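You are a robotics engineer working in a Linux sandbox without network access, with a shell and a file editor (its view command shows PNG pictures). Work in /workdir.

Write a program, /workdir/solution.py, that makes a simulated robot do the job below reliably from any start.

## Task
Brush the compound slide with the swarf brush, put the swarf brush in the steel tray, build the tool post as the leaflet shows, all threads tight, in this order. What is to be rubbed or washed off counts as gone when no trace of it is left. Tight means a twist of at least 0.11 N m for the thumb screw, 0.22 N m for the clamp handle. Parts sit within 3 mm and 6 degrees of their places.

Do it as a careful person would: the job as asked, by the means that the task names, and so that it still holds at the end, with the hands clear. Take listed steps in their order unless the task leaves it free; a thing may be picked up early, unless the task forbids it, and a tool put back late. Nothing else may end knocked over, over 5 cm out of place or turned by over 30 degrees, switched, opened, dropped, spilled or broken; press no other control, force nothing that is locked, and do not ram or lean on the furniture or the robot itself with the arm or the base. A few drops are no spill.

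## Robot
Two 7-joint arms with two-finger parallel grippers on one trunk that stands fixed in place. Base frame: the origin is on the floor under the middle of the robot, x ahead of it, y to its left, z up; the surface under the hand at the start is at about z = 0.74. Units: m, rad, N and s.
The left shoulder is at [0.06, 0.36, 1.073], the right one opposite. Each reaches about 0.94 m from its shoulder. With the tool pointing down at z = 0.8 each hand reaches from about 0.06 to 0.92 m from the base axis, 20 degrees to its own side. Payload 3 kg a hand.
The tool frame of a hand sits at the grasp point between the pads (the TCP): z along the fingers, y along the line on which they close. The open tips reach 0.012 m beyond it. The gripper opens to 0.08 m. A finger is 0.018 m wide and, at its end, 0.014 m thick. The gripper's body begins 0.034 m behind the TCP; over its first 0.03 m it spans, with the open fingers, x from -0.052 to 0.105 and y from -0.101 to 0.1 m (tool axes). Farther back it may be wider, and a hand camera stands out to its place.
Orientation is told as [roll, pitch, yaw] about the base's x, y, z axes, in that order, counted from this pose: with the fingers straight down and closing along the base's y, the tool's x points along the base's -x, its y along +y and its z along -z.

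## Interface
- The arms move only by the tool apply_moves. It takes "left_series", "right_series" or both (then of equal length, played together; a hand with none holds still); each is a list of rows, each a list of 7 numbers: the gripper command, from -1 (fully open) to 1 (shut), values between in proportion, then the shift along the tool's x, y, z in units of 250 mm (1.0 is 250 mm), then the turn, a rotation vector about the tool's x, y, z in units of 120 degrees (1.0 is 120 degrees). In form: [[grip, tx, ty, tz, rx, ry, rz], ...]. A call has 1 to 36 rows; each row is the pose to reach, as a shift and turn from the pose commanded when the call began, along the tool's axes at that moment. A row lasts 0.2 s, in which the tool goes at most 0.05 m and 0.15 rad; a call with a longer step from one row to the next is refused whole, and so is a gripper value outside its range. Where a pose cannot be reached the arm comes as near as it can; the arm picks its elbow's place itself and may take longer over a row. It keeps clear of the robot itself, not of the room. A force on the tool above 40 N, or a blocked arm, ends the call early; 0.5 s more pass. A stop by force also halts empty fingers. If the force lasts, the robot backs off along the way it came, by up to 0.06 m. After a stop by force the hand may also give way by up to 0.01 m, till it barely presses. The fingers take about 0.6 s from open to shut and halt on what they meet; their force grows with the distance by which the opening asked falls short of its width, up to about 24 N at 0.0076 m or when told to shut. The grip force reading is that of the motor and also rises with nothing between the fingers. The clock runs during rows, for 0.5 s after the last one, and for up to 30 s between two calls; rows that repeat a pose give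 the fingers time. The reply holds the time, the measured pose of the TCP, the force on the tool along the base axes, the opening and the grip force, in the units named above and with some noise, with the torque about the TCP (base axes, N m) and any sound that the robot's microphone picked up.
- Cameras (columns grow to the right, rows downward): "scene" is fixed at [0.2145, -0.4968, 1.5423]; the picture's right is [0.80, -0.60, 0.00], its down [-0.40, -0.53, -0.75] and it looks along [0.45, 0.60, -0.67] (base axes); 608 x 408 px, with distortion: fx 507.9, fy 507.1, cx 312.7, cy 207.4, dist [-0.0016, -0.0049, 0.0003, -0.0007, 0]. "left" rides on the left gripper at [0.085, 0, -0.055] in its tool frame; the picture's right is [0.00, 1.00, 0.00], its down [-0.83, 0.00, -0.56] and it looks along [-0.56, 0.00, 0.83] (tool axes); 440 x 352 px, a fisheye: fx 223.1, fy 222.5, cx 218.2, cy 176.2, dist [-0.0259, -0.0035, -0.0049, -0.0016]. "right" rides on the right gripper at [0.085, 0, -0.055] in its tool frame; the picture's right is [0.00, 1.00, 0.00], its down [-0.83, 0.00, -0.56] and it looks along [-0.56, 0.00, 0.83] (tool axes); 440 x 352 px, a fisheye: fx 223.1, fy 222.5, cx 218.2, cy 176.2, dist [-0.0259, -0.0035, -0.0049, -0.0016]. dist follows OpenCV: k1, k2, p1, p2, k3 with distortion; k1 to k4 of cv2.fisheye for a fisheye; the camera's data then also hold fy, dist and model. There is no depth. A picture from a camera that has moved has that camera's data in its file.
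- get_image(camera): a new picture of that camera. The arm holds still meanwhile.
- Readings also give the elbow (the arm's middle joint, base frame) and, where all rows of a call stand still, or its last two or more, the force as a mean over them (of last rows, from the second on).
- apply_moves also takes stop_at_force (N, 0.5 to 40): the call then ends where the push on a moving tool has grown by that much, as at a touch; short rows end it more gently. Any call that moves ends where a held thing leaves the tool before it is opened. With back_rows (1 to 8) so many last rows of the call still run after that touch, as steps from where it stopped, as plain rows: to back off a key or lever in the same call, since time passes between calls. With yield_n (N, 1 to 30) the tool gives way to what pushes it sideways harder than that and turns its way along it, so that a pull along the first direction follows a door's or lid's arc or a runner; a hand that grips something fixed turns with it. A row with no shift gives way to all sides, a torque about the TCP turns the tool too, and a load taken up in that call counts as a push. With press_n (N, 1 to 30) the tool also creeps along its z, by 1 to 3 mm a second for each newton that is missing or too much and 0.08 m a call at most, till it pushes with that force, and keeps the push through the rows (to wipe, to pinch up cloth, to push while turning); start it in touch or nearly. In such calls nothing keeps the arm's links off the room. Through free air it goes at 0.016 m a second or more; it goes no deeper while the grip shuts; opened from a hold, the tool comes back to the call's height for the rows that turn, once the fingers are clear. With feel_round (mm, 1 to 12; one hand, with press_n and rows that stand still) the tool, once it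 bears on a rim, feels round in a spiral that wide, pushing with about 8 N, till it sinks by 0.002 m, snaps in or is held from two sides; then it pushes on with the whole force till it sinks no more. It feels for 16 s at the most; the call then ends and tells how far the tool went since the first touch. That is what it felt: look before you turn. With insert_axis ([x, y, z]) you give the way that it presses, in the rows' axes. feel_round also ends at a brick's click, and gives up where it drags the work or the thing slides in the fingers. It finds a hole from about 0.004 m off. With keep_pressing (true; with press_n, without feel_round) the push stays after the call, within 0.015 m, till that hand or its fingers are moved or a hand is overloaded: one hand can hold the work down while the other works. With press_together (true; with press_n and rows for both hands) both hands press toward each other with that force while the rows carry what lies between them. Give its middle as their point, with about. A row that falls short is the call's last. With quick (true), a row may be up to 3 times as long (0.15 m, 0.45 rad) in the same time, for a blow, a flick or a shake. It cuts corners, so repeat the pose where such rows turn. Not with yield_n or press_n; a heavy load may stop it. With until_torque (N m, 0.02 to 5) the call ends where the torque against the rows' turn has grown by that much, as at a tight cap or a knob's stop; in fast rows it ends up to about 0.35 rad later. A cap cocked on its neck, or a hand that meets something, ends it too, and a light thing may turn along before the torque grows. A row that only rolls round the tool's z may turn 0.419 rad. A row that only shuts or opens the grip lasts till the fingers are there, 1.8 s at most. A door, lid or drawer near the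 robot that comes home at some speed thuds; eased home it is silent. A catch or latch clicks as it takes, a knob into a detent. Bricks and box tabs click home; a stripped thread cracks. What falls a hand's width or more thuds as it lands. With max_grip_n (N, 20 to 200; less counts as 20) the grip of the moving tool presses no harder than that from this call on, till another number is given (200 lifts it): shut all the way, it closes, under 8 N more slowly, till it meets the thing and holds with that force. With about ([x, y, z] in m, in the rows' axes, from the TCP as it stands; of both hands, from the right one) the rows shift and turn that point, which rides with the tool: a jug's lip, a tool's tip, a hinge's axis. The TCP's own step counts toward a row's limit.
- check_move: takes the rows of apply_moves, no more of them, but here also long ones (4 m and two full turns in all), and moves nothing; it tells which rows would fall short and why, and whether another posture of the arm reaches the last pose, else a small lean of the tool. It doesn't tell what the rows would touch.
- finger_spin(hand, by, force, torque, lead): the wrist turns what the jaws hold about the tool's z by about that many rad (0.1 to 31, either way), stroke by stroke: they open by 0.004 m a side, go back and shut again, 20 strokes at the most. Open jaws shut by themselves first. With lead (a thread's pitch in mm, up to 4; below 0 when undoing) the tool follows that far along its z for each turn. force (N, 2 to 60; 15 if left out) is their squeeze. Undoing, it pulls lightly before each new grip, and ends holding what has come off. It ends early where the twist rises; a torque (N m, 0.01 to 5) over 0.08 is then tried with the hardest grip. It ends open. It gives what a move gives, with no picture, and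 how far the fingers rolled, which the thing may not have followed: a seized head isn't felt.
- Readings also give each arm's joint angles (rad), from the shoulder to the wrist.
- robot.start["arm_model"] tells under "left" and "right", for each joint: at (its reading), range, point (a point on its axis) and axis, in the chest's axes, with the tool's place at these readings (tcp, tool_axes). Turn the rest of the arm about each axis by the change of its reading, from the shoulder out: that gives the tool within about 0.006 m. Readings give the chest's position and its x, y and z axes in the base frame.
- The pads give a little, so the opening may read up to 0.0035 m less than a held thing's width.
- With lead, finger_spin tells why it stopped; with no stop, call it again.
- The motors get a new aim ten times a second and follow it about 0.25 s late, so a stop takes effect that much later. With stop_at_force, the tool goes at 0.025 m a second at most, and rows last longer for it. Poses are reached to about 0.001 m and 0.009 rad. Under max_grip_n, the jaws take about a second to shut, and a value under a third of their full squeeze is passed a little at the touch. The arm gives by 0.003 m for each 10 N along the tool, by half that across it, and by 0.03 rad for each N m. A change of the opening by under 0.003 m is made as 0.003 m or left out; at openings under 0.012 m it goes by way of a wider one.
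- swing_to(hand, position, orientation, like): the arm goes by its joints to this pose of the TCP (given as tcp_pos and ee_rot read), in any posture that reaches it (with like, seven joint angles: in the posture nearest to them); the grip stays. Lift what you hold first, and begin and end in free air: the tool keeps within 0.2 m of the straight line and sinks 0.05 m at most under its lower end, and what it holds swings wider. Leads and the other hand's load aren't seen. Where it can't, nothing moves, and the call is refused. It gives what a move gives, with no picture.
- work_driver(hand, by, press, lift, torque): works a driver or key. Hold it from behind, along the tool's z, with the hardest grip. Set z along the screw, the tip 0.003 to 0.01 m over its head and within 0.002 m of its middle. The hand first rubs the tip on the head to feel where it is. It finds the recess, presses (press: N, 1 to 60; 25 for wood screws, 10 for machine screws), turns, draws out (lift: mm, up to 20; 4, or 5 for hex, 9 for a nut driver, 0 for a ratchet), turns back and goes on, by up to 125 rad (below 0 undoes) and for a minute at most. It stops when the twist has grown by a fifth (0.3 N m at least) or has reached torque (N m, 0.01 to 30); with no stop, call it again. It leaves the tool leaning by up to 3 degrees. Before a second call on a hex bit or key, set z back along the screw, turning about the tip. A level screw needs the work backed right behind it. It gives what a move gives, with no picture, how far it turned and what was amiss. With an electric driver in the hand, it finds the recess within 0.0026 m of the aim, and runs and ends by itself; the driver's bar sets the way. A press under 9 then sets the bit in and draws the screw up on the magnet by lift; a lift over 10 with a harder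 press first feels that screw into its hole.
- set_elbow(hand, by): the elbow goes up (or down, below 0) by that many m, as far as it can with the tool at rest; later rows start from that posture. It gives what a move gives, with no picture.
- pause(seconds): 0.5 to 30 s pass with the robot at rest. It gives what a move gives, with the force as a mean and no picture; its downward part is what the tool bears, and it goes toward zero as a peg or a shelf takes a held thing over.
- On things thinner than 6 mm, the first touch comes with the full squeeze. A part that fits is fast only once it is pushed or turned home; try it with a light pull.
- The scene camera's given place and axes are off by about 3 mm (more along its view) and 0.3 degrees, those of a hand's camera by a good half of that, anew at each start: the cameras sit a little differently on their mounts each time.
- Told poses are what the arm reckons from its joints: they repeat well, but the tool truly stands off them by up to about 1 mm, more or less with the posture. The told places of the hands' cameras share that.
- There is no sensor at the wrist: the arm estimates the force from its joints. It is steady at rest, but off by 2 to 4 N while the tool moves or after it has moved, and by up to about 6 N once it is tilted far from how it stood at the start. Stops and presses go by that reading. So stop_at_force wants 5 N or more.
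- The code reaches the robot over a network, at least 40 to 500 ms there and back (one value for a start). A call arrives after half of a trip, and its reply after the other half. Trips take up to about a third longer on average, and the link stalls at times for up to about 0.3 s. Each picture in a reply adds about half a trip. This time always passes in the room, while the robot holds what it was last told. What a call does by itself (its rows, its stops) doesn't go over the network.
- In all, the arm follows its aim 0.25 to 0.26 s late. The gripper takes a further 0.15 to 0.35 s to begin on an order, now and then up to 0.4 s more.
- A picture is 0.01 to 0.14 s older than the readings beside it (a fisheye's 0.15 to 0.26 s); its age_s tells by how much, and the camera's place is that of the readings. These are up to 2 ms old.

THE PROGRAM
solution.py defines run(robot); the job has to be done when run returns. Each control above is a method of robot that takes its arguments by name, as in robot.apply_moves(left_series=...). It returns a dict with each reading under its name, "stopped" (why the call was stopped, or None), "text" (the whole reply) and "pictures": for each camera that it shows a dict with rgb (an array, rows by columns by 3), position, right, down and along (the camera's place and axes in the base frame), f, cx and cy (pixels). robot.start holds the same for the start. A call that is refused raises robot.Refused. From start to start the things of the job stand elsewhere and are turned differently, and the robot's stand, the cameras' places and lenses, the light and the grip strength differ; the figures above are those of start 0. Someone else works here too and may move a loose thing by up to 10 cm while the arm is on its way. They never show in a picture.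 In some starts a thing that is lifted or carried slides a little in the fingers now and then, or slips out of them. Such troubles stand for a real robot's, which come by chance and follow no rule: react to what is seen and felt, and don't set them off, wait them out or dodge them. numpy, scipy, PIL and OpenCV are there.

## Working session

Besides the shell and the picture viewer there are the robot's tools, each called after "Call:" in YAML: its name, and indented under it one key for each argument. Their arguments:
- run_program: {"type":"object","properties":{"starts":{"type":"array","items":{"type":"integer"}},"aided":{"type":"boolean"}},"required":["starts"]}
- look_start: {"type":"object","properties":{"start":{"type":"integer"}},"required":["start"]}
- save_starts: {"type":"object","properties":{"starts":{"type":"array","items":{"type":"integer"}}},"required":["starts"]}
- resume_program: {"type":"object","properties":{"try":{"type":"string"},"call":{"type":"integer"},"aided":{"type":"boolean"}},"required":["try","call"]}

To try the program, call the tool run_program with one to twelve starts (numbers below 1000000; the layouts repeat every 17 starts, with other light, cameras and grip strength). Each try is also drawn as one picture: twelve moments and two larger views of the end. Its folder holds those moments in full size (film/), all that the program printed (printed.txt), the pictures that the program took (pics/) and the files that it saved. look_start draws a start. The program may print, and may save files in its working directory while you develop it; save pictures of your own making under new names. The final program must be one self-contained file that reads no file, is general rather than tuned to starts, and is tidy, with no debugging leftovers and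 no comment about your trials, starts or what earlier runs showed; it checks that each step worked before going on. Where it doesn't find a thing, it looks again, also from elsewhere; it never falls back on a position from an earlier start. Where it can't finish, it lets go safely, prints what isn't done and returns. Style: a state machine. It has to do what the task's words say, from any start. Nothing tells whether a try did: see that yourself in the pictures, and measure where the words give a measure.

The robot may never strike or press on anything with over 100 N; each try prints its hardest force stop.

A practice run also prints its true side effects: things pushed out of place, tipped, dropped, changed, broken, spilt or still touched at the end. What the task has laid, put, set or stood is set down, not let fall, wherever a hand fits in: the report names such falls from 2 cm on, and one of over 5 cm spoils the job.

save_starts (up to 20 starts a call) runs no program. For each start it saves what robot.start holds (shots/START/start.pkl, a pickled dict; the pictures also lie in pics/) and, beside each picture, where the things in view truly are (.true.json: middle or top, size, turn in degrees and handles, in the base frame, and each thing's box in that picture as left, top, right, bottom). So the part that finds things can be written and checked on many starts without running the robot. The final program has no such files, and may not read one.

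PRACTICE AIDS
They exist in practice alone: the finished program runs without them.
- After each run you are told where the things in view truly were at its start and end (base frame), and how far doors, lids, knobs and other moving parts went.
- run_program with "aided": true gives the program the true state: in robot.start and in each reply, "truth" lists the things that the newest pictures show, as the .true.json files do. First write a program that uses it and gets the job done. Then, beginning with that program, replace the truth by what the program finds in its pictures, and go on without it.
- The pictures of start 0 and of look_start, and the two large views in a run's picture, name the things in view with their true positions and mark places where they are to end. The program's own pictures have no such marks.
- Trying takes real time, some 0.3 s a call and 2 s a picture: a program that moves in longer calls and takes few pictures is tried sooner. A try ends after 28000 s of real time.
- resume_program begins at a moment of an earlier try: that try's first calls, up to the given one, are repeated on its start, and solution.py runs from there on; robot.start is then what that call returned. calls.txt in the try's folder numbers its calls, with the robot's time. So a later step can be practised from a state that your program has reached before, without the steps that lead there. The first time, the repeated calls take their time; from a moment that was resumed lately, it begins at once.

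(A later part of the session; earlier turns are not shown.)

```bash
cd /workdir; cat src/c_camera.py src/d_fit.py src/e_hand.py
```

```text
# ---------------------------------------------------------------- cameras

# Log brightness, blue over red and green over both, all as against the board: mean and spread.
COLOUR_AXES = np.float32([[1 / 3, -1, -0.5], [1 / 3, 0, 1], [1 / 3, 1, -0.5]])
LOOKS = {
    'board': ((0.0, 0.0, 0.0), (0.2, 0.04, 0.012)),
    'table': ((-0.46, 0.09, -0.07), (0.17, 0.08, 0.014)),
    'fixture': ((-0.55, -0.17, -0.025), (0.4, 0.13, 0.03)),
    'hand': ((-0.3, 0.3, -0.07), (0.6, 0.2, 0.05)),
    'paper': ((0.25, 0.38, -0.06), (0.3, 0.08, 0.03)),
    'tray': ((-0.5, 0.4, -0.05), (0.3, 0.07, 0.02)),
    'slide': ((-0.05, 0.39, -0.06), (0.4, 0.06, 0.02)),
    'chrome': ((0.0, 0.25, -0.06), (0.4, 0.16, 0.035)),
    'dark': ((-0.9, 0.22, -0.05), (0.45, 0.14, 0.035)),
    'brass': ((-0.55, -0.5, 0.12), (0.5, 0.25, 0.07)),
    'bristle': ((-1.2, 0.15, -0.04), (0.35, 0.12, 0.03)),
    'ferrule': ((-0.55, -0.11, 0.04), (0.25, 0.12, 0.03)),
    'green': ((-0.6, 0.4, 0.36), (0.3, 0.14, 0.14)),
    'red': ((-0.55, -0.5, -0.38), (0.35, 0.2, 0.1)),
    'blue': ((-0.45, 0.95, -0.16), (0.35, 0.25, 0.04)),
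    'tip': ((-0.35, -0.05, 0.02), (0.45, 0.25, 0.07)),
}


def likelihood(colours, means, spreads):
    """Log likelihood of the colours under a long-tailed law, and their squared misfit."""
    misfit = ((colours - means) / spreads) ** 2 @ np.ones(3, np.float32)
    return -np.log(spreads) @ np.ones(3, np.float32) - 3.5 * np.log1p(misfit / 4), misfit


class Lens:
    """A hand's fisheye camera, and how it truly sits on its mount."""

    def __init__(self, picture):
        self.focus = np.array([picture['f'], picture['fy']])
        self.centre = np.array([picture['cx'], picture['cy']])
        self.bend = np.r_[np.array(picture['dist'])[::-1], 1]
        self.pose = np.eye(4)
        height, width = picture['rgb'].shape[:2]
        flat = (np.dstack(np.meshgrid(np.arange(width), np.arange(height))) - self.centre) / self.focus
        angles = np.linspace(0, 1.25, 200)
        off = np.interp(norm(flat)[..., None], angles * np.polyval(self.bend, angles ** 2), angles)
        self.rays = np.dstack([unit(flat) * np.sin(off), np.cos(off)])
        self.usable = off[..., 0] < 0.98

    def project(self, points):
        aside = norm(points[..., :2])[..., None] + 1e-9
        off = np.minimum(np.arctan2(aside, points[..., 2:]), 1.3)
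        return points[..., :2] * (off * np.polyval(self.bend, off * off) / aside) * self.focus + self.centre


def sample(image, pixels, outside=0.0):
    """The image's values at pixel places of any shape, interpolated."""
    flat = np.ascontiguousarray(pixels, np.float32).reshape(-1, 2)
    padded = np.zeros((len(flat) // 1024 + 1, 1024, 2), np.float32)
    padded.reshape(-1, 2)[:len(flat)] = flat
    values = cv2.remap(image, padded, None, cv2.INTER_LINEAR, borderValue=(outside,) * 3)
    return values.reshape(-1, *image.shape[2:])[:len(flat)].reshape(pixels.shape[:-1] + image.shape[2:])


class View:
    """One picture of a hand's camera; hand is the gripper as it stood, which hides part of the room."""

    def __init__(self, picture, lens, hand):
        self.lens, self.hand = lens, hand
        self.told = shift(*np.array(picture['position']) * 1000)
        self.told[:3, :3] = Rotation.from_matrix(np.array([picture[k] for k in ('right', 'down', 'along')]).T).as_matrix()
        self.rgb = cv2.GaussianBlur(picture['rgb'].astype(np.float32), (0, 0), 0.6)

    @property
    def pose(self):
        return self.told @ self.lens.pose

    @property
    def eye(self):
        return self.pose[:3, 3]

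    def project(self, points):
        pose = self.pose
        return self.lens.project((points - pose[:3, 3]) @ pose[:3, :3])

    def gradients(self, points):
        """How the pixel of each point moves with its x, y and z: shape (..., 3, 2)."""
        return (self.project(points[..., None, :] + 0.1 * np.eye(3)) - self.project(points)[..., None, :]) / 0.1

    def shows(self, points, things):
        """Which points lie in the picture with none of the things in front of them."""
        shown = sample(self.lens.usable.astype(np.float32), self.project(points)) > 0.99
        if not shown.any():
            return shown
        reach = norm(self.eye - points)
        ways = (self.eye - points) / reach[:, None]
        for shape in (shape for thing in [self.hand, *things] for shape in thing.shapes()):
            toward = shape.pose[:3, 3] - self.eye
            close = shown & (toward @ toward - (ways @ toward) ** 2 < shape.half @ shape.half)
            if close.any():
                near, far = shape.span(points[close], ways[close])
                shown[close] = ~((near < far) & (far > 0) & (near < reach[close] - 20))
        return shown

    def expect(self, things):
        """Take note of what the known things should look like here, so that anything else stands out."""
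        self.depth = np.where(self.lens.usable, 1e4, 0).astype(np.float32)
        looks = np.full(self.depth.shape, len(LOOKS))
        eye, rays = self.eye, self.lens.rays @ self.pose[:3, :3].T
        for shape in (shape for thing in [self.hand, *things] for shape in thing.shapes()):
            toward = shape.pose[:3, 3] - eye
            beside = toward @ toward - shape.half @ shape.half
            close = np.nonzero(rays @ toward > (np.sqrt(beside) if beside > 0 else -np.inf))
            near, far = shape.span(eye, rays[close])
            hit = (near < far) & (near > 0) & (near < self.depth[close])
            close = close[0][hit], close[1][hit]
            self.depth[close], looks[close] = near[hit], list(LOOKS).index(shape.look)
        where = {look: looks == i for i, look in enumerate(LOOKS)}
        colours = np.log(self.rgb + 10) @ COLOUR_AXES
        means, spreads = np.array([*LOOKS.values(), LOOKS['hand']], np.float32)[looks].transpose(2, 0, 1, 3)
        choices = (where['board'] & (self.depth < 450), where['board'] | where['table'], self.lens.usable)
        reference = next(pixels for pixels in choices if pixels.sum() > 3000)
        self.colours = colours - np.median((colours - means)[reference], 0)
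        off = self.colours - means
        for look, tighter in (('board', (0.8, 0.9, 0.9)), ('table', (0.8, 0.55, 0.9))):
            plain = (where[look] & (norm(off / spreads) < 3.5)).astype(np.float32)
            local = cv2.blur(off * plain[..., None], (25, 25)) / (cv2.blur(plain, (25, 25))[..., None] + 0.03)
            means[where[look]] += local[where[look]]
            spreads[where[look]] *= np.float32(tighter)
        self.expected, misfit = likelihood(self.colours, means, spreads)
        even = (ndimage.maximum_filter(looks, 4) == ndimage.minimum_filter(looks, 4)) & (looks < len(LOOKS))
        self.telling = np.float32(np.where(even, 1, 0.4) * ~where['paper'])
        self.on_table = where['table']
        shade, odd = np.clip((means - self.colours)[..., 0] / 0.3 - 0.4, -1, 0.5), np.clip(misfit / 5 - 1, -1, 1)
        mirror = np.maximum(np.maximum(shade, 0.3 * odd), np.where(self.on_table, 0, -0.3))
        self.evidences = {look: np.float32(value * self.telling)
                          for look, value in (('shade', shade), ('odd', odd), ('mirror', mirror))}

    def evidence(self, look):
        """Per pixel, from -1 to 1: does it show this look rather than what was expected?"""
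        if look not in self.evidences:
            likely, misfit = likelihood(self.colours, *np.float32(LOOKS[look]))
            value = np.clip(np.minimum((likely - self.expected) / 2.5, 1.3 - misfit / 7), -1, 1)
            if look in ('dark', 'chrome'):
                value[self.on_table] = np.maximum(value, 0.3 * self.evidences['odd'])[self.on_table]
            self.evidences[look] = np.float32(value * self.telling)
        return self.evidences[look]


# ---------------------------------------------------------------- fitting models to pictures

@dataclass
class Edges:
    """Points of a thing's outline in one view, with the picture's edges found across each."""
    points: np.ndarray
    slopes: np.ndarray
    offsets: np.ndarray
    strengths: np.ndarray

    def match(self, moved, width):
        """For an outline moved by so many pixels: where the edges near it lie, and how sure that is."""
        weights = self.strengths * np.exp(-0.5 * ((self.offsets - moved[:, None]) / width) ** 2)
        total = weights.sum(1) + 1e-9
        return (weights * self.offsets).sum(1) / total, total / (total + 0.5)


def find_edges(view, thing, things, reach):
    points, tangents, first, second = thing.outline(view.eye).transpose(1, 0, 2)
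    facing = np.array([dot(normal, view.eye - points) > 0 for normal in (first, second)])
    outward = unit(first + second)
    keep = facing.any(0)
    keep[keep] = view.shows((points + 0.4 * outward)[keep], things)
    points, tangents, outward = points[keep], tangents[keep], outward[keep]
    gradients = view.gradients(points)
    along = np.einsum('ni,nij->nj', tangents, gradients)
    across = unit(along[:, ::-1] * (1, -1))
    across *= np.where(np.einsum('ni,nij,nj->n', outward, gradients, across) < 0, -1, 1)[:, None]
    steps = np.arange(-reach - 1.0, reach + 1.1, 0.5)
    lines = view.project(points)[:, None] + steps[:, None] * across[:, None]
    profile = sum(sample(view.rgb, lines + side * unit(along)[:, None]) for side in (-0.8, 0.8))
    level = profile.mean((1, 2))[:, None] + 100
    rise = norm(profile[:, 2:] - profile[:, :-2]) / level
    before, peak, after = rise[:, :-2], rise[:, 1:-1], rise[:, 2:]
    offsets = steps[2:-2] + 0.25 * np.clip((after - before) / np.maximum(2 * peak - before - after, 1e-6), -1, 1)
    strengths = (peak > before) * (peak >= after) * peak ** 2 / (peak ** 2 + 0.08 ** 2)
    strengths *= np.minimum(norm(along) / 0.5, 1)[:, None]
    return Edges(points, np.einsum('nij,nj->ni', gradients, across), offsets, strengths)


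FREE = np.array([8, 8, 8, 0.3, 0.3, 0.3])
LEVEL = np.array([8, 8, 0.05, 0.001, 0.001, 0.3])
MOUNT = np.array([1.5, 1.5, 1.5, 0.005, 0.005, 0.005])


def fit(slack, views, others, reaches=(5, 3, 2)):
    """Move things and lenses until outlines lie on the pictures' edges.

    slack gives for each how far it is likely off: three shifts and three turns, or a 6 x 6 covariance.
    Returns the share of the outlines that has found an edge.
    """
    movers = list(slack)
    slots = {mover: slice(6 * i, 6 * i + 6) for i, mover in enumerate(movers)}
    anchors = {mover: mover.pose if isinstance(mover, Thing) else np.eye(4) for mover in movers}
    things = [mover for mover in movers if isinstance(mover, Thing)]
    scene = things + [thing for thing in others if thing not in slack]
    stiffness = np.zeros((6 * len(movers),) * 2)
    for mover, spread in slack.items():
        stiffness[slots[mover], slots[mover]] = inv(np.diag(spread ** 2) if spread.ndim == 1 else spread)
    for reach in reaches:
        found, blocks = [], []
        for view, thing in itertools.product(views, things):
            edges = find_edges(view, thing, scene, reach)
            rows = np.zeros((len(edges.points), len(stiffness)))
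            rows[:, slots[thing]] = np.c_[edges.slopes, np.cross(edges.points - thing.place, edges.slopes)]
            if view.lens in slack:
                axes, turning = view.told[:3, :3], np.cross(edges.points - view.eye, edges.slopes)
                rows[:, slots[view.lens]] = -np.c_[edges.slopes @ axes, turning @ axes]
            found.append(edges)
            blocks.append(rows)
        edges = Edges(*(np.concatenate([getattr(e, name) for e in found]) for name in Edges.__annotations__))
        rows, step = np.concatenate(blocks), np.zeros(len(stiffness))
        if not len(rows):
            return 0.0
        strayed = np.concatenate([step_between(anchors[mover], mover.pose) for mover in movers])
        for width in np.geomspace(0.6 * reach, max(0.2 * reach, 0.6), 10):
            targets, sureness = edges.match(rows @ step, width)
            weighted = rows.T * sureness / 4
            step = np.linalg.solve(weighted @ rows + stiffness, weighted @ targets - stiffness @ strayed)
        for mover in movers:
            mover.pose = nudged(mover.pose, step[slots[mover]])
    return 1.5 * edges.match(rows @ step, 0.7)[1].mean()


# ---------------------------------------------------------------- the gripper, in its tool frame

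WIDE_OPEN = 80.0
BACK_OFF = 28
PAD_MIDDLE, PAD_HALF = np.array([0, 2.9]), np.array([8.5, 8.5])
PADS = Kind('pads', [block((-8.6, 8.6), (40.3 * side, 49.4 * side), (-6.2, 9.4), 'hand') for side in (-1, 1)], 2)
HOUSING = [block((-20.5, 20.5), (-101, 101), (-107, -34), 'hand'), block((-52, -20), (-15, 15), (-78, -45), 'hand')]
CAMERA = block((-13, 13), (-15, 15), (-28, 0), 'hand').moved(shift(85, 0, -55) @ turn('y', -34))
BODY = Kind('hand', HOUSING + [
    CAMERA, CAMERA.moved(shift(z=-BACK_OFF)), post((-125, -109), 90, 'hand'),
    block((-30, 30), (-12, 12), (-10, 0), 'hand').moved(shift(52, 0, -77) @ turn('y', -19))], 11)
BODY_POINTS = np.vstack([BODY.skin[0][BODY.skin[1][:, 2] > -1], BODY.creases[BODY.creases[:, 2:, 2].max(1) > 0.5, 0]])


def hand_kind(opening):
    """What a hand's own camera sees of it."""
    shapes, inner = list(HOUSING), opening / 2
    for side in (-1, 1):
        slant = block((-9, 9), (-6, 6), (-15, 15), 'hand').moved(shift(0, side * (inner + 14), -14) @ turn('x', 35 * side))
        shapes += [block((-9, 9), (side * inner, side * (inner + 14)), (-9, 12.2), 'hand'), slant,
                   block((-10, 10), (side * (inner + 10), side * (inner + 27)), (-34, -24), 'hand')]
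    return Kind('hand', shapes)


def finger_points(shut, opened):
    """Points round the room that the fingers need to come in along z and to go between two openings."""
    inner, outer = shut / 2 + 1, opened / 2 + 14
    profile = [(y, 12.2) for y in np.linspace(inner, outer, 5)] + [(inner, z) for z in (4, -4, -12, -23)]
    profile += [(outer + wider, z) for wider, z in ((0, 6), (0, -1), (4, -8), (9, -15), (13, -23), (13, -30))]
    return np.array([(x, y * side, z) for x in (-9, -3, 3, 9) for y, z in profile for side in (-1, 1)])
```

```bash
cd /workdir; cat src/f_find.py src/g_arm.py
```

```text
# ---------------------------------------------------------------- finding things

class Terrain:
    """The height of the things' tops over each square millimetre round a middle point."""
    HALF = np.array([350, 700])

    def __init__(self, middle, things):
        self.corner = np.round(middle[:2]) - self.HALF
        self.top = np.zeros(2 * self.HALF, np.float32)
        self.widened = {0: self.top}
        for shape in (shape for thing in things for shape in thing.shapes()):
            corners = shape.corners()[:, :2] - self.corner
            low, high = (np.clip(c, 0, 2 * self.HALF).astype(int) for c in (corners.min(0), corners.max(0) + 1))
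            top = self.top[low[0]:high[0], low[1]:high[1]]
            if shape.form == 'block' and min(shape.half[:2]) > 100 and shape.pose[2, 2] > 0.9999:
                outline = cv2.convexHull(np.int32(np.round(corners - low)[:, ::-1]))
                np.maximum(top, cv2.fillConvexPoly(top * 0, outline, shape.pose[2, 3] + shape.half[2]), out=top)
            elif top.size:
                starts = np.dstack([*np.mgrid[low[0]:high[0], low[1]:high[1]], np.full(top.shape, 2000.0)])
                near, far = shape.span(starts + (*self.corner, 0), -UP)
                np.maximum(top, np.where(near < far, 2000 - near, 0), out=top)

    def height(self, points, margin=0):
        """The highest top within the margin of each point."""
        if margin not in self.widened:
            disc = np.hypot(*np.mgrid[-margin:margin + 1, -margin:margin + 1]) <= margin + 0.3
            self.widened[margin] = cv2.dilate(self.top, disc.astype(np.uint8))
        cells = np.clip(points[..., :2] - self.corner + 0.5, 0, 2 * self.HALF - 1).astype(int)
        return self.widened[margin][cells[..., 0], cells[..., 1]]

    def settled(self, kind, poses):
        """The poses moved straight up or down until the thing touches."""
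        solid = kind.skin[0][kind.skin[2] != 'shade']
        points = apply(poses, solid[thinned(len(solid), 250)])
        poses = poses.copy()
        poses[:, 2, 3] += (self.height(points) - points[..., 2]).max(1)
        return poses


def thinned(count, most):
    return np.random.default_rng(0).permutation(count)[:most]


def nearest_views(views, point, count):
    """The views that show a point best."""
    def worth(view):
        toward = point - view.eye
        return (sample(view.depth, view.project(point)) > norm(toward) - 30) * (unit(toward) @ view.pose[:3, 2]) / norm(toward)
    return sorted(views, key=worth, reverse=True)[:count]


def support(kind, poses, views, most=400):
    """For each pose: the area in mm2 that speaks for it less that against it, and the area in sight.

    Bright steel shows as such only where it mirrors the room; where it mirrors the table it hardly stands out.
    """
    chosen = thinned(len(kind.skin[0]), most)
    points, normals, looks = (column[chosen] for column in kind.skin)
    patches = norm(normals) * len(kind.skin[0]) / len(chosen)
    points, normals = apply(poses, points), unit(normals) @ np.swapaxes(poses[:, :3, :3], 1, 2)
    weights = np.array([norm(view.eye - points[0, 0]) ** -2 for view in views])
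    gained, shown = 0, 0
    for view, weight in zip(views, weights / weights.sum()):
        back = unit(view.eye - points)
        facing = np.maximum(dot(normals, back), 0)
        pixels, dim = view.project(points), 2 * facing * normals[..., 2] < back[..., 2]
        areas = weight * patches * facing * (sample(view.depth, pixels) > norm(points - view.eye) - 6)
        for look in np.unique(looks):
            here = looks == look
            values = sample(view.evidence(look), pixels[:, here])
            if look == 'chrome':
                values = np.where(dim[:, here], sample(view.evidence('mirror'), pixels[:, here]), values)
            gained = gained + (areas[:, here] * values).sum(1)
        shown = shown + areas.sum(1)
    return gained, shown


class Spots:
    """Places just over the table top where several views agree on a look that was not expected."""

    def __init__(self, views, terrain, board):
        xs, ys = np.mgrid[-196:200:2.0, -500:500:2.0]
        self.floor = apply(board.pose, np.dstack([xs, ys, 0 * xs]))
        self.floor[..., 2] = terrain.height(self.floor)
        self.layers = []
        for height in (4, 11, 22, 42):
            points, sights = self.floor + height * UP, []
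            for view in views:
                close = np.nonzero(norm(points - view.eye) < 330)
                pixels, reach = view.project(points[close]), norm(points[close] - view.eye)
                sights.append((view, close, pixels, (sample(view.depth, pixels) > reach - 6) * (200 / reach) ** 2))
            self.layers.append(sights)

    def best(self, shape, look):
        """The middles of the patches of this shape's size that have most of the look."""
        maps = []
        for sights in self.layers:
            gained, weight = np.zeros((2, *self.floor.shape[:2]), np.float32)
            for view, close, pixels, weights in sights:
                gained[close] += weights * sample(view.evidence(look), pixels)
                weight[close] += weights
            maps.append(ndimage.gaussian_filter((gained - 0.3) / (weight + 0.3), 0.2 * np.median(shape.half)))
        merit, spots = np.max(maps, 0) + 0.65, []
        for _ in range({'chrome': 10, 'odd': 10, 'dark': 3, 'brass': 4}.get(look, 1)):
            spot = self.floor[np.unravel_index(merit.argmax(), merit.shape)]
            peak = merit.max()
            if peak <= 0:
                break
            for _ in range(5):
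                around = norm((self.floor - spot)[..., :2]) < max(1.2 * shape.half.max(), 10)
                weights = np.maximum(merit[around] - peak / 2, 1e-6)
                spot = weights @ self.floor[around] / weights.sum()
            merit[around] = 0
            spots.append(spot)
        return spots


def tilted(tilt):
    about_y, about_x = tilt if isinstance(tilt, tuple) else (tilt, 0)
    return turn('y', about_y) @ turn('x', about_x)


def orientations(kind):
    """All the ways that a thing may lie, about 15 degrees apart."""
    poses = []
    for tilt in (*kind.rests, *kind.leans):
        upright = tilt in (0, 180)
        headings = np.arange(0, (kind.repeat or 1) if upright else 360, 10 if kind.radius > 45 else 15)
        poses += [turn('z', angle) @ tilted(tilt) for angle in headings]
    return np.array(poses)


def climb(kind, pose, views, terrain, stride):
    """A pose near this one that the views speak for more."""
    moves = [(x, y, 0, 0, 0, z) for x, y, z in itertools.product((0, -1, 1), repeat=3)]
    if kind.leans:
        moves += [(x * way, y * way, 0, y, -x, 0) for x, y, _ in circle(1, 0.8) for way in (-0.5, 0, 0.5)]
    moves = np.array(moves) * np.repeat([1, 1.5 / kind.radius], 3)
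    step = stride
    for _ in range(12):
        poses = np.array([nudged(pose, move * step) for move in moves])
        poses = terrain.settled(kind, poses) if terrain else poses
        best = np.argmax(support(kind, poses, views, 150)[0])
        pose, step = poses[best], step if best else step / 2
        if step < stride / 5:
            break
    return pose


def guesses(kind, shape, spot, views, terrain):
    """The few most likely poses of a thing, one shape of which shows at this spot."""
    stride = 1.2 * kind.spacing
    turned = orientations(kind) @ shift(*-shape.pose[:3, 3])
    reach = range(-1, 2) if len(turned) > 60 else range(-2, 3)
    poses = np.array([shift(*spot + (stride * x, stride * y, 0)) @ turned for x in reach for y in reach])
    poses = terrain.settled(kind, poses.reshape(-1, 4, 4))
    poses = poses[np.argsort(-support(kind, poses, views, 80)[0])]
    chosen = []
    while len(poses) and len(chosen) < 3:
        chosen.append(climb(kind, poses[0], views, terrain, stride / 1.5))
        axis = 2 if kind.repeat == 0 else 0
        poses = poses[angle_between(poses[:, :3, axis], poses[0, :3, axis]) > 28]
    return np.array(chosen)


def level_out(thing, terrain):
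    """Put a thing that nearly rests flat on what is under it exactly so; tell whether it does."""
    kind, axis = thing.kind, thing.pose[:3, 2]
    tilt = angle_between(axis, UP)
    tilts = [*kind.rests, *(180 - rest for rest in kind.rests if kind in REVERSIBLE)]
    for rest in tilts:
        if abs(tilt - rest) < min(250 / kind.radius, 15) and (kind is not SCREW or abs(tilt - rest) < 6):
            pose = nudged(thing.pose, np.r_[0, 0, 0, unit(np.cross(UP, axis)) * np.radians(rest - tilt)])
            points = apply(pose, np.concatenate([kind.creases[:, 0], kind.skin[0]]))
            lowest = points[:, 2].min()
            floors = terrain.height(points[points[:, 2] < lowest + 0.7])
            floor = floors[np.argmin(np.abs(floors - lowest))]
            if abs(floor - lowest) < 3 and np.mean(np.abs(floors - floor) < 1) > 0.3:
                thing.pose = shift(z=floor - lowest) @ pose
                return True
    return False


def refine(thing, views, scene, terrain, reaches=(5, 3, 2)):
    """Fit a loose thing to the views; returns how well the edges and the colours bear it out."""
    outlined = fit({thing: FREE * (1, 1, 0.3, 0.6, 0.6, 1)}, views, scene, reaches)
    if level_out(thing, terrain):
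        outlined = fit({thing: LEVEL}, views, scene, (3, 2))
    gained, shown = support(thing.kind, thing.pose[None], views)
    return outlined, gained[0], gained[0] / (shown[0] + 1)


def overlap(first, second):
    points = np.vstack([apply(first.pose, first.kind.skin[0]), [shape.pose[:3, 3] for shape in first.shapes()]])
    return min(shape.distance(points).min() for shape in second.shapes()) < -2


def on_stand(kind, stand, views):
    """The most likely pose of a thing that is on this stand."""
    poses = stand @ np.array([turn('z', angle) for angle in np.arange(0, kind.repeat or 1, 5)])
    return poses[[np.argmax(support(kind, poses, views)[0])]]


def search(wanted, views, scene, board, any_look=False, log=lambda *a: None):
    """Find things of the wanted kinds, as many of each as it is listed, among what the scene doesn't explain."""
    for view in views:
        view.expect(scene)
    terrain = Terrain(board.place, scene)
    spots, offers = Spots(views, terrain, board), []
    for kind in dict.fromkeys(wanted):
        leads = [(shape, spot) for shape in kind.shapes if shape is kind.shapes[0] or shape.form == 'ball'
                 for spot in spots.best(shape, 'odd' if any_look else shape.look)]
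        leads += [(None, board.pose @ stand) for stand in STANDS.get(kind, [])]
        for shape, lead in leads:
            best_views = nearest_views(views, lead + 10 * UP if shape else lead[:3, 3], 5)
            poses = guesses(kind, shape, lead, best_views[:3], terrain) if shape else on_stand(kind, lead, best_views)
            gained = support(kind, poses, best_views)[0]
            for pose in poses[gained > max(0.5 * gained.max(), 0)]:
                thing = Thing(kind, pose)
                outlined, gained, share = refine(thing, best_views, scene, terrain)
                log(thing, outlined, gained, share)
                if outlined > 0.5 and share > 0 and outlined + 0.5 * share > 0.67:
                    offers.append((gained / share * (share + 0.2) * (outlined - 0.3) ** 2, thing))
    found, missing = [], list(wanted)
    for _, thing in sorted(offers, key=lambda offer: -offer[0]):
        if thing.kind in missing and not any(overlap(thing, other) or overlap(other, thing) for other in found):
            found.append(thing)
            missing.remove(thing.kind)
    return found


def best_rectangle(views, shade, face, poses):
    """The pose at which a block's upper face has most of a shade within its rim, as against just outside it."""
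    points, _, first, second = face.creases(45).transpose(1, 0, 2)
    upper = np.maximum(first @ face.pose[:3, 2], second @ face.pose[:3, 2]) > 0.9
    points, outward = points[upper], (first + second - face.pose[:3, 2])[upper]
    contrast = 0
    for view in views:
        image = cv2.GaussianBlur(view.rgb @ np.float32(shade), (0, 0), 2.5)
        inner, outer = (sample(image, view.project(apply(poses, points + side * outward))) for side in (-14, 14))
        contrast = contrast + np.clip(inner - outer, -20, 60).mean(1)
    return poses[np.argmax(contrast)], contrast.max() / len(views)


def spread_over(xs, ys, height, headings):
    places = np.array([shift(x, y, height) for x in xs for y in ys])
    return (places[:, None] @ np.array([turn('z', angle) for angle in headings])).reshape(-1, 4, 4)


# ---------------------------------------------------------------- the arms

def pose_of(position, axes):
    pose = shift(*np.array(position) * 1000)
    pose[:3, :3] = Rotation.from_matrix(np.transpose(axes)).as_matrix()
    return pose


class Chain:
    """An arm's joints, to tell beforehand what it reaches and where its wrist will be."""

    def __init__(self, model, chest):
        self.at, (self.low, self.high) = np.array(model['at']), np.array(model['range']).T
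        self.points = apply(chest, np.array(model['point']) * 1000)
        self.axes = unit(np.array(model['axis'])) @ chest[:3, :3].T
        self.tool = chest @ pose_of(model['tcp'], model['tool_axes'])

    def forward(self, joints):
        """For each row of joint angles: the tool's pose, and the points and axes of the joints."""
        turned, moved, points, axes = np.tile(np.eye(3), (len(joints), 1, 1)), 0, [], []
        for point, axis, angle in zip(self.points, self.axes, (joints - self.at).T[:, :, None, None]):
            points.append(turned @ point + moved)
            axes.append(turned @ axis)
            cross = np.cross(np.eye(3), axis)
            turned = turned @ (np.eye(3) + np.sin(angle) * cross + (1 - np.cos(angle)) * (cross @ cross))
            moved = points[-1] - turned @ point
        poses = np.tile(np.eye(4), (len(joints), 1, 1))
        poses[:, :3, :3], poses[:, :3, 3] = turned, moved
        return poses @ self.tool, np.stack(points, 1), np.stack(axes, 1)

    def solve(self, poses):
        """Joint angles with the elbow up for each pose, and their strain: 0 at ease, infinite out of reach."""
        def bearing(vectors):
            return np.arctan2(vectors[..., 1], vectors[..., 0])

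        joints = np.tile(self.at * (1, 0, 0, 0, 0, 0, 1) + (0, 0.8, 0, 1.3, 0, 1.0, 0), (len(poses), 1))
        swing = bearing(poses[:, :3, 3] - self.points[0]) - bearing(self.tool[:3, 3] - self.points[0])
        roll = bearing(poses[:, :2, 0] + poses[:, 1::-1, 1] * (-1, 1)) - bearing(self.tool[:3, 0])
        joints[:, 0] += swing * self.axes[0, 2]
        joints[:, 6] += (roll - swing) * self.axes[6, 2]
        for elbow_play in [0] * 6 + [0.4] * 8:
            reached, points, axes = self.forward(joints)
            turning = np.cross(reached[:, :3, :3], poses[:, :3, :3], axis=1).sum(2) / 2
            error, play = np.c_[(poses - reached)[:, :3, 3] / 300, turning], np.array([1, 1, elbow_play, 1, 1, 1, 1])
            slopes = np.dstack([np.cross(axes, reached[:, None, :3, 3] - points) / 300, axes]) * play[:, None]
            stiffness = slopes @ np.swapaxes(slopes, 1, 2) + 3e-4 * np.eye(7)
            step = np.linalg.solve(stiffness, slopes @ error[..., None])[..., 0] * play
            joints += step / np.maximum(np.abs(step).max(1, keepdims=True) / 0.5, 1)
            joints[:, 3] = np.maximum(joints[:, 3], 0.58)
        middle = (self.low[6] + self.high[6]) / 2
        joints[:, 6] = (joints[:, 6] - middle + np.pi) % (2 * np.pi) + middle - np.pi
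        room = np.minimum(joints - self.low, self.high - joints).min(1)
        strain = np.maximum(0.6 - room, 0) * 1.5 + np.maximum(0.95 - joints[:, 3], 0) * 5
        return joints, np.where((norm(error) < 0.002) & (room > 0.15), strain, np.inf)

    def wrist_points(self, joints):
        """Points round the underside of the wrist and the forearm."""
        _, points, axes = self.forward(joints)
        elbow, wrist, flange = points[:, 3], points[:, 4], points[:, 6]
        behind = flange + axes[:, 6] * dot(wrist - flange, axes[:, 6])[:, None]
        middles = np.stack([behind, wrist, 0.75 * wrist + 0.25 * elbow, (wrist + elbow) / 2], 1)
        shell = np.vstack([-UP] + [circle(1, 0.55) * np.sin(slope) - UP * np.cos(slope) for slope in (0.6, 1.1)])
        return (middles[:, :, None] + 62 * shell).reshape(len(joints), -1, 3)


def between(start, end, stride, swing):
    """Poses after start up to end, at most so many mm and radians apart."""
    step = step_between(start, end)
    count = int(max(norm(step[:3]) / stride, norm(step[3:]) / swing)) + 1
    return [nudged(start, step * (i + 1) / count) for i in range(count)]


class Arm:
    """One arm with its readings, its camera and the thing that it holds."""

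    def __init__(self, robot, side):
        self.robot, self.side, start = robot, side, robot.start
        self.chain = Chain(start['arm_model'][side], pose_of(start['chest position'], start['chest axes']))
        self.lens = Lens(start['pictures'][side])
        self.offset = np.eye(4)
        self.load = self.hold = None
        self.read(start)
        self.asked = self.opening

    def read(self, reply):
        position, angles, self.joints, self.force, self.torque, opening = (
            np.array(reply[f'{self.side}_{name}'])
            for name in ('tcp_pos', 'ee_rot', 'joint angles', 'force', 'wrist_torque', 'opening'))
        self.told = pose_of(position, (Rotation.from_euler('xyz', angles).as_matrix() * (-1, 1, -1)).T)
        self.opening, self.stopped, self.text = float(opening) * 1000, reply['stopped'], reply['text']
        if self.load:
            self.load.pose = self.pose @ self.hold

    @property
    def pose(self):
        """Where the fingers truly are."""
        return self.told @ self.offset

    def view(self, picture=None):
        picture = picture or self.robot.get_image(camera=self.side)['pictures'][self.side]
        return View(picture, self.lens, Thing(hand_kind(self.opening), self.pose))

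    def play(self, poses, **options):
        """Go through the poses, one to a row; tell whether nothing stopped the arm."""
        poses = list(poses)
        while poses:
            rows = []
            while poses and len(rows) < 36:
                step = step_between(np.eye(4), inv(self.told) @ poses[0] @ inv(self.offset))
                if rows and norm(step[3:]) > 2.9:
                    break
                rows.append([1 - 2 * self.asked / WIDE_OPEN, *step[:3] / 250, *step[3:] / np.radians(120)])
                poses.pop(0)
            self.read(self.robot.apply_moves(**{f'{self.side}_series': np.array(rows).tolist()}, **options))
            if self.stopped or 'out of reach' in self.text:
                return False
        return True

    def glide(self, *corners, stride=35, swing=0.12, **options):
        """Go straight from corner to corner and come to rest; tell whether nothing stopped the arm."""
        poses = [self.pose]
        for corner in corners:
            poses += between(poses[-1], corner, stride, swing) + [corner]
        return self.play(poses[1:] + poses[-1:], **options)

    def move(self, *corners, **options):
        if not self.glide(*corners, **options):
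            raise Setback(f'the {self.side} arm was held up: {self.stopped or "out of reach"}')

    def rest(self, rows=3, **options):
        return self.play([self.pose] * rows, **options)

    def set_opening(self, opening):
        self.asked = float(np.clip(opening, 0, WIDE_OPEN))
        self.rest(2)

    def points(self):
        """Points all round the hand and its load, in the tool frame."""
        points = [BODY_POINTS, finger_points(min(self.opening, self.asked), max(self.opening, self.asked))]
        if self.load:
            points.append(apply(self.hold, self.load.kind.skin[0][thinned(len(self.load.kind.skin[0]), 200)]))
        return np.vstack(points)

    def clear_heights(self, poses, terrain):
        """The height for each pose from which on hand and load pass well over everything."""
        points = apply(poses, self.points())
        return poses[..., 2, 3] + (terrain.height(points, 12) - points[..., 2]).max(-1) + 14

    def raised(self, pose, terrain, least=0):
        """The pose raised by the least given, and further if it takes that to be clear of everything."""
        return shift(z=max(self.clear_heights(pose, terrain) - pose[2, 3], least)) @ pose

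    def travel(self, goal, terrain):
        """Up, over and down to the goal, turning the way round that the joints allow."""
        (joints,), _ = self.chain.solve(goal[None])
        shares = np.linspace(0, 1, 61)[:, None]
        path = self.chain.forward(self.joints + shares * (joints - self.joints))[0]
        path[:, :3, 3] = self.pose[:3, 3] + shares * (goal - self.pose)[:3, 3]
        path[0], path[-1] = self.pose, goal
        path[:, 2, 3] = np.maximum(path[:, 2, 3], self.clear_heights(path, terrain).max())
        steps = np.array([step_between(*pair) for pair in zip(path, path[1:])])
        rows = np.r_[0, np.maximum(norm(steps[:, :3]) / 40, norm(steps[:, 3:]) / 0.13).cumsum()]
        marks = np.interp(np.linspace(0, rows[-1], int(rows[-1]) + 2)[1:], rows, np.arange(61)).clip(0, 59.999)
        over = [nudged(path[int(mark)], steps[int(mark)] * (mark % 1)) for mark in marks]
        up, down = between(self.pose, path[0], 25, 0.12), between(path[-1], goal, 30, 0.12)
        if not self.play(up + up[-1:] + over + over[-1:] + down + [goal] * 2):
            raise Setback(f'the {self.side} arm was held up: {self.stopped or "out of reach"}')
```

```bash
cd /workdir; cat src/h_plan.py src/i_bench.py; cat /tmp/t11.py
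```

```text
# ---------------------------------------------------------------- choosing grasps and ways

@dataclass
class Pinch:
    """Two opposite faces to hold a thing by, along the y of this pose; half is their size along x and z."""
    pose: np.ndarray
    width: float
    half: tuple
    cost: float = 0.0


TOOL_PINCHES = [Pinch(shift(x), 12, (7, 6)) for x in (-44, 0, 43)]
PINCHES = {
    BRUSH: [Pinch(shift(-14), 15.5, (12, 4.5))],
    PIN: [Pinch(shift(), 8, (0, 10)), Pinch(turn('x', 90), 21, (3, 3), 3)],
    SLEEVE: [Pinch(shift(), 20, (0, 20)), Pinch(turn('x', 90), 42, (9, 9), 3)],
    TURRET: [Pinch(shift(z=14), 58, (28, 7))],
    RED_TOOL: TOOL_PINCHES,
    BLUE_TOOL: TOOL_PINCHES,
    SCREW: [Pinch(shift(), 18, (0, 5.5)), Pinch(shift(z=-19), 7.5, (0, 12), 3),
            Pinch(shift(z=-15) @ turn('x', 90), 42, (3, 3), 4)],
    WASHER: [Pinch(shift(), 26, (1, 2))],
    COLLAR: [Pinch(shift(), 24, (0, 7)), Pinch(turn('x', 90), 14, (9, 9), 3)],
    HANDLE: [Pinch(turn('z', angle), 27, (0, 17), abs(angle) / 150) for angle in (0, 30, -30, 60, -60, 75, -75, 90)],
}
SLANTS = (5, 12, 20, 30, 37, 45, 52, 60, 75, 90, 105, 120, 135, 150, 165)
SPINS = np.array([turn('z', angle) for angle in range(0, 360, 15)])


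@dataclass
class Grasps:
    """Poses of the hand in a thing's frame, the widths that it meets there, and how poor each hold is."""
    poses: np.ndarray
    widths: np.ndarray
    costs: np.ndarray


def pinch_grasps(kind, pinch):
    slants = [0] + [side * slant for slant in SLANTS for side in (-1, 1) if slant <= 90 or kind is SCREW]
    rolls = (0,) if kind.repeat <= 180 and pinch.pose[2, 2] > 0.5 else (0, 180)
    aims = np.array([turn('y', 180 - slant) @ turn('z', roll) for slant in slants for roll in rolls])
    anchors = np.array([shift(z=z) for z in ticks(pinch.half[1], 9)])
    depths = np.array([shift(z=-depth) for depth in (0, 3, 5.5, 7.5, 9, 10.5, 12)])
    poses = (anchors[:, None, None] @ aims[:, None] @ depths).reshape(-1, 4, 4)
    patch = np.array([(x, 0, z) for x in ticks(pinch.half[0], 1.5) for z in ticks(pinch.half[1], 0.5)])
    on_pad = apply(inv(poses), patch)[..., ::2] - PAD_MIDDLE
    touching = (np.abs(on_pad) < PAD_HALF - 0.8).all(2)[..., None]
    middle = (on_pad * touching).sum(1) / (touching.sum(1) + 1e-9)
    extent = np.sqrt(12 * ((on_pad - middle[:, None]) ** 2 * touching).sum((1, 2)) / (touching.sum((1, 2)) + 1e-9))
    costs = pinch.cost + 3 * np.maximum(1 - extent / 10, 0) + 0.5 * (norm(middle) / 8) ** 2
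    poses, costs = pinch.pose @ poses[extent > 2.4], costs[extent > 2.4]
    points = apply(inv(poses), kind.skin[0][thinned(len(kind.skin[0]), 300)])
    points = np.concatenate([points, points + 14 * UP], 1)
    clear = np.min([shape.distance(points).min(1) for shape in hand_kind(pinch.width + 5).shapes], 0) > 1
    return poses[clear], np.full(clear.sum(), float(pinch.width)), costs[clear]


@cache
def grasps_of(kind):
    return Grasps(*map(np.concatenate, zip(*(pinch_grasps(kind, pinch) for pinch in PINCHES[kind]))))


def symmetries(kind):
    """The turns that leave a thing as it is."""
    spins = SPINS[::int(kind.repeat // 15) or 1]
    return np.concatenate([spins, spins @ turn('x', 180)]) if kind in REVERSIBLE else spins


@dataclass(eq=False)
class Place:
    """Poses in another thing's frame, all as good as each other, where a thing is or may go.

    The hand has to fit in at the shifts in reaches as well. On its way down the thing may catch at the heights
    in catches. Where it is threaded, the hand should be able to turn on through the following poses.
    """
    anchor: Thing
    poses: np.ndarray
    catches: tuple = ()
    reaches: tuple = ()
    threaded: bool = False
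    cost: float = 0.0


def room_for(points, terrain, margins, gaps):
    """For each set of points: the widest margin within which all tops stay the matching gap below them."""
    room, left = np.zeros(len(points)), np.arange(len(points))
    for margin, gap in zip(margins, gaps):
        left = left[(points[left, :, 2] - terrain.height(points[left], margin)).min(1) > gap]
        room[left] = margin
    return room


def appraise(hands, widths, terrain, arms):
    """For poses of the hand: their cost for each arm, the fingers' room, and the angle of each arm's last joint."""
    tilt, sideways = angle_between(hands[:, :3, 2], -UP), np.degrees(np.arcsin(np.abs(hands[:, 2, 1]).clip(0, 1)))
    cost = np.where((tilt < 68) & (sideways < 32), (tilt / 45) ** 2 + (sideways / 18) ** 2, np.inf)
    room = np.zeros(len(hands))
    for width in np.unique(widths):
        some = np.flatnonzero(np.isfinite(cost) & (widths == width))
        points = apply(hands[some], finger_points(width, width + 5))
        room[some] = room_for(points, terrain, (1, 2, 4, 7), [0.3] * 4)
        cost[some] += np.interp(room[some], (1, 2, 4, 7), (2.5, 1, 0.3, 0), left=np.inf)
        cost[some] += 0.4 * (room_for(points, terrain, [1], [2.5]) == 0)
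    for some in np.array_split(np.flatnonzero(np.isfinite(cost)), len(hands) // 3000 + 1):
        clear = room_for(apply(hands[some], BODY_POINTS), terrain, (2, 7), (2, 6))
        cost[some] += np.interp(clear, (2, 7), (1.5, 0), left=np.inf)
    some = np.flatnonzero(np.isfinite(cost))
    costs, rolls = np.full((len(arms), len(hands)), np.inf), np.zeros((len(arms), len(hands)))
    for i, arm in enumerate(arms if len(some) else []):
        joints, strain = arm.chain.solve(hands[some])
        clear = room_for(arm.chain.wrist_points(joints), terrain, [12], [5]) > 0
        costs[i, some], rolls[i, some] = np.where(clear, cost[some] + strain, np.inf), joints[:, 6]
    return costs, room, rolls


class Table:
    """The cost of having the hand at a place, by arm, grasp and pose of the place."""

    def __init__(self, place, grasps, terrain, arms):
        self.place, self.grasps = place, grasps
        shape = len(grasps.poses), len(place.poses)
        widths, self.costs = np.repeat(grasps.widths, shape[1]), 0
        for reach in (*place.reaches, (0, 0, 0)):
            hands = place.anchor.pose @ shift(*reach) @ place.poses @ grasps.poses[:, None]
            costs, room, rolls = appraise(hands.reshape(-1, 4, 4), widths, terrain, arms)
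            self.costs = np.maximum(self.costs, costs.reshape(-1, *shape))
        self.openings = np.minimum(grasps.widths[:, None] + 4 + room.reshape(shape) * 1.3, WIDE_OPEN)
        self.rolls = rolls.reshape(-1, *shape)
        if place.threaded:
            self.weigh_runs()

    def weigh_runs(self):
        """Count how many poses on the hand can turn from each, and favour the long runs."""
        self.runs, going, worst = np.zeros(self.costs.shape, int), np.isfinite(self.costs), self.costs
        for ahead in range(1, 13):
            later, jump = np.roll(self.costs, -ahead, 2), np.roll(self.rolls, -ahead, 2) - np.roll(self.rolls, 1 - ahead, 2)
            going = going & (later < self.costs + 1.6) & (np.abs(jump) < 1)
            self.runs, worst = self.runs + going, np.where(going, np.maximum(worst, later), worst)
        self.costs = np.where(self.runs > 1, worst + 12 / (self.runs + 1), np.inf)

    def hand(self, grasp, variant):
        return self.place.anchor.pose @ self.place.poses[variant] @ self.grasps.poses[grasp]


def cheapest(costs):
    index = np.unravel_index(np.argmin(costs), costs.shape)
    return costs[index], index


class Route:
    """The ways for a thing to its goal, directly or by setting it down at stops and taking it anew."""
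    HOP, GOOD_ENOUGH = 3.0, 4.0

    def __init__(self, kind, goal, stops, terrain, arms, doubt):
        self.goal, self.stops, self.terrain, self.arms = goal, stops, terrain, arms
        self.grasps = grasps_of(kind)
        self.flaws = self.grasps.costs + doubt(len(arms), len(self.grasps.costs))
        self.arrival = self.table(goal).costs.min(2)

    def table(self, place):
        return Table(place, self.grasps, self.terrain, self.arms)

    @cached_property
    def onward(self):
        """For each stop: its costs by arm and grasp, and the cost of going on from there."""
        tables = {stop: self.table(stop).costs.min(2) for stop in self.stops}
        ahead, onward = self.arrival, {}
        for _ in range(3):
            onward = {stop: (self.flaws + costs + ahead).min() + self.HOP + stop.cost for stop, costs in tables.items()}
            ahead = np.min([ahead] + [costs + onward[stop] for stop, costs in tables.items()], 0)
        return ahead, onward

    def pick(self, thing):
        """The arm, grasp and pose to take the thing with, and the opening to come with."""
        table = self.table(Place(thing, symmetries(thing.kind)))
        costs = table.costs + self.flaws[..., None]
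        for i, arm in enumerate(self.arms):
            costs[i] += 0.1 * np.abs(table.rolls[i] - arm.joints[6])
        cost, (arm, grasp, variant) = cheapest(costs + self.arrival[..., None])
        if cost > costs.min() + self.GOOD_ENOUGH:
            cost, (arm, grasp, variant) = cheapest(costs + self.onward[0][..., None])
        if np.isinf(cost):
            raise Setback(f'no way is found to bring the {thing.kind.name} to its place')
        trace('pick', thing.kind.name, self.arms[arm].side, 'cost', cost, 'at pick', table.costs[arm, grasp, variant], 'flaw', self.flaws[arm, grasp], 'arrival', self.arrival[arm, grasp], 'tilt', angle_between(table.hand(grasp, variant)[:3, 2], -UP), 'grasp', self.grasps.poses[grasp][:3, 3], self.grasps.poses[grasp][:3, 2], self.grasps.widths[grasp], table.openings[grasp, variant])
        return self.arms[arm], self.grasps.poses[grasp], table.hand(grasp, variant), self.grasps.widths[grasp], table.openings[grasp, variant]

    def drop(self, arm, width):
        """The place and pose where this arm, with the hold it has, does best to put the thing, and the opening."""
        grasp = Grasps(inv(arm.hold)[None], np.array([width]), np.zeros(1))

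        def offer(place, onward):
            table = Table(place, grasp, self.terrain, [arm])
            cost, index = cheapest(table.costs + onward + 0.1 * np.abs(table.rolls - arm.joints[6]))
            return cost, place, place.poses[index[2]], table.openings[index[1:]]

        offers = [offer(self.goal, 0)]
        if offers[0][0] > self.GOOD_ENOUGH + 2:
            offers += [offer(stop, min(onward, 50)) for stop, onward in self.onward[1].items()]
        cost, *choice = min(offers, key=lambda offer: offer[0])
        if np.isinf(cost):
            raise Setback(f'no place is found to put the {arm.load.kind.name}')
        trace('drop', 'goal' if choice[0] is self.goal else 'stop', cost, (choice[0].anchor.pose @ choice[1])[:3, 3], 'tilt', angle_between((choice[0].anchor.pose @ choice[1] @ inv(arm.hold))[:3, 2], -UP))
        return choice


# ---------------------------------------------------------------- what is known of the bench

TIERS = ([TRAY, SLIDE, BRUSH, RED_TOOL, BLUE_TOOL], [TURRET], [HANDLE], [SLEEVE, WASHER, COLLAR, PIN] + [SCREW] * 4)
BRUSH_SLOPE, BRUSH_DIP = 32, 8
LANES, STROKE = (-89, -64, -39), 33


@dataclass(eq=False)
class Seat:
    """Where a part belongs, in the frame of the thing that carries it, and how tight it is to be turned there."""
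    kind: Kind
    carrier: Kind
    pose: np.ndarray
    catches: tuple = ()
    aside: float = 0.0
    thread: float = 0.0
    twist: float = 0.0


SEATS = [
    Seat(PIN, SLIDE, shift(*PIN_HOLE, -2), (12.5,)),
    Seat(SLEEVE, SLIDE, shift(z=20.5), (70.5,)),
    Seat(TURRET, SLIDE, shift(z=21), (70.5, 41, 8.5)),
    Seat(RED_TOOL, TURRET, shift(-22.5, 0, -4) @ turn('z', 90), aside=-18),
    Seat(BLUE_TOOL, TURRET, shift(22.5, 0, -4) @ turn('z', -90), aside=18),
    *(Seat(SCREW, TURRET, shift(*at, 37.7), (14,), thread=5, twist=0.11) for at in SCREW_HOLES),
    Seat(WASHER, SLIDE, shift(z=44), (28.5,)),
    Seat(COLLAR, SLIDE, shift(z=53), (24.5,)),
    Seat(HANDLE, SLIDE, shift(z=78), (6.5,), thread=4, twist=0.22),
]


class Bench:
    """The board, the leaflet and the loose things; fitted holds the parts that sit in their seats."""

    def __init__(self, board, leaflet):
        self.board, self.leaflet = board, leaflet
        self.things, self.fitted = [], {}

    def the(self, kind):
        thing = next((thing for thing in self.things if thing.kind is kind), None)
        if thing is None:
            raise Setback(f'the {kind.name} is not found')
        return thing

    def spare(self, kind):
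        return [thing for thing in self.things if thing.kind is kind and thing not in self.fitted.values()]

    def scene(self, *without):
        fixed = [self.board, Thing(TABLE, self.board.pose), self.leaflet]
        return fixed + [thing for thing in self.things if thing not in without]

    def terrain(self, *without):
        return Terrain(self.board.place, self.scene(*without))

    def seat_pose(self, seat):
        return self.the(seat.carrier).pose @ seat.pose

    def goal(self, seat):
        """The place for a part to be let down to, which for a threaded one is where the thread begins."""
        turns = SPINS if seat.thread else symmetries(seat.kind)
        reaches = ((seat.aside, 0, 0),) if seat.aside else ()
        poses = shift(z=seat.thread) @ seat.pose @ turns
        return Place(self.the(seat.carrier), poses, seat.catches, reaches, threaded=seat.kind is HANDLE)

    def sweep(self, terrain):
        """The place of the brush at the first corner of its strokes, in each heading that keeps it off all else."""
        slide, corners = self.the(SLIDE), [(x - LANES[0], y, 0) for x in LANES for y in (0, 2 * STROKE)]
        poses = shift(LANES[0], -STROKE, -BRUSH_DIP) @ SPINS @ turn('y', BRUSH_SLOPE) @ shift(-98)
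        points = np.concatenate([apply(slide.pose @ shift(*corner) @ poses, BRUSH.skin[0]) for corner in corners], 1)
        clear = room_for(points, terrain, [7], [-BRUSH_DIP - 7]) > 0
        square = np.abs(poses[:, 1, 0]) > 0.5
        return Place(slide, poses[clear & square], reaches=tuple(corners[1:]))

    def tray_place(self):
        return Place(self.the(TRAY), shift(z=11) @ SPINS[::12])

    def stands(self, thing):
        """The free holes and pegs for a thing."""
        others = [other.place for other in self.things if other is not thing]
        catches = {SCREW: (15,), PIN: (7.5,), WASHER: (), HANDLE: (8,)}.get(thing.kind, (8,))
        return [Place(self.board, stand @ (SPINS if thing.kind is HANDLE else symmetries(thing.kind)), catches)
                for stand in STANDS.get(thing.kind, [])
                if all(norm(point_in(self.board.pose, stand[:3, 3]) - other) > 24 for other in others)]

    def clearings(self, thing, terrain):
        """Places for a thing to rest on the barest spots of the board."""
        kind, spots = thing.kind, np.dstack([*np.mgrid[-140:141:4.0, -360:361:4.0], np.zeros((71, 181))])
        bare = np.abs(terrain.height(apply(self.board.pose, spots), 2) - self.board.place[2]) < 1
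        room = 4 * ndimage.distance_transform_edt(np.pad(bare, 1))[1:-1, 1:-1]
        places = []
        for half in (spots[..., 1] > 0, spots[..., 1] < 0):
            merit = np.where(half, np.minimum(room, 55) - 0.15 * np.maximum(spots[..., 0], 0) - 0.03 * np.abs(spots[..., 1]), -99)
            spot = spots[np.unravel_index(merit.argmax(), merit.shape)]
            for rest in kind.rests:
                poses = SPINS @ tilted(rest) if rest % 180 == 0 else np.concatenate(SPINS[:, None] @ tilted(rest) @ SPINS[::12])
                lowest = apply(poses[0], kind.creases[:, 0])[:, 2].min()
                poses = shift(*spot - lowest * UP) @ poses @ shift(z=15 * (kind is SCREW) * 0)
                points = apply(self.board.pose @ poses, kind.skin[0])
                poses = poses[room_for(points, terrain, [7], [-1.5]) > 0]
                if len(poses) and rest != 180:
                    places.append(Place(self.board, poses, cost=1.5))
        return places

    def stops(self, thing, terrain):
        return self.stands(thing) + self.clearings(thing, terrain)
exec(open('/workdir/tools/dev.py').read())
TRACE=False
nod=lambda *s: np.zeros(s)
def one(L):
    b,arms=bench_of(L); out=[]; t0=time.time()
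    def bring(th,goal,keep=False):
        s=th.kind.name.split()[-1 if th.kind not in(RED_TOOL,BLUE_TOOL) else 0]+':'
        try:
            for hop in range(5):
                T=b.terrain(th); R=Route(th.kind,goal,b.stops(th,T),T,arms,nod)
                arm,G,hand,w,op=R.pick(th); arm.load=th; arm.hold=inv(G)
                c=appraise(hand[None],np.array([w]),T,[arm])[0][0,0]
                place,pose,op2=R.drop(arm,w); th.pose=place.anchor.pose@pose; h2=th.pose@G; arm.load=None
                c2=appraise(h2[None],np.array([w]),T,[arm])[0][0,0]
                s+=f"{arm.side[0]}{angle_between(hand[:3,2],-UP):.0f}/{angle_between(h2[:3,2],-UP):.0f}"+(f"({c:.0f},{c2:.0f})" if max(c,c2)>3 else '')+('' if w==PINCHES[th.kind][0].width else f'w{w:.0f}')+('' if place is goal else '>S>' if place.catches else '>F>')
                if place is goal: break
        except Setback as e: s+='FAIL'+str(e)[:8]; th.pose=goal.anchor.pose@goal.poses[0]
        out.append(s)
    br=b.the(BRUSH); p=br.pose; bring(br,b.sweep(b.terrain(br))); br.pose=p; bring(br,b.tray_place())
    for seat in SEATS:
        th=b.spare(seat.kind)[0]; bring(th,b.goal(seat)); b.fitted[seat]=th
        if seat.kind is TURRET: th.pose=b.seat_pose(seat)
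        if seat.thread:
            T=b.terrain(th); t=Table(Place(th,SPINS,threaded=True),grasps_of(th.kind),T,arms); c,i=cheapest((t.costs+t.grasps.costs[:,None])[:,:,:(1 if seat.kind is HANDLE else 24)])
            out[-1]+=f'[{t.runs[i]*15}@{angle_between(t.hand(*i[1:])[:3,2],-UP):.0f},{c:.0f}]'; th.pose=b.seat_pose(seat)
    print(f'L{L} {time.time()-t0:.0f}s',' '.join(out),flush=True)
from multiprocessing import Pool
cv2.setNumThreads(1)
t=time.time(); print({k.name:len(grasps_of(k).poses) for k in PINCHES},time.time()-t)
Pool(2).map(one,list(map(int,sys.argv[1].split(','))) if len(sys.argv)>1 else range(17),1)
```

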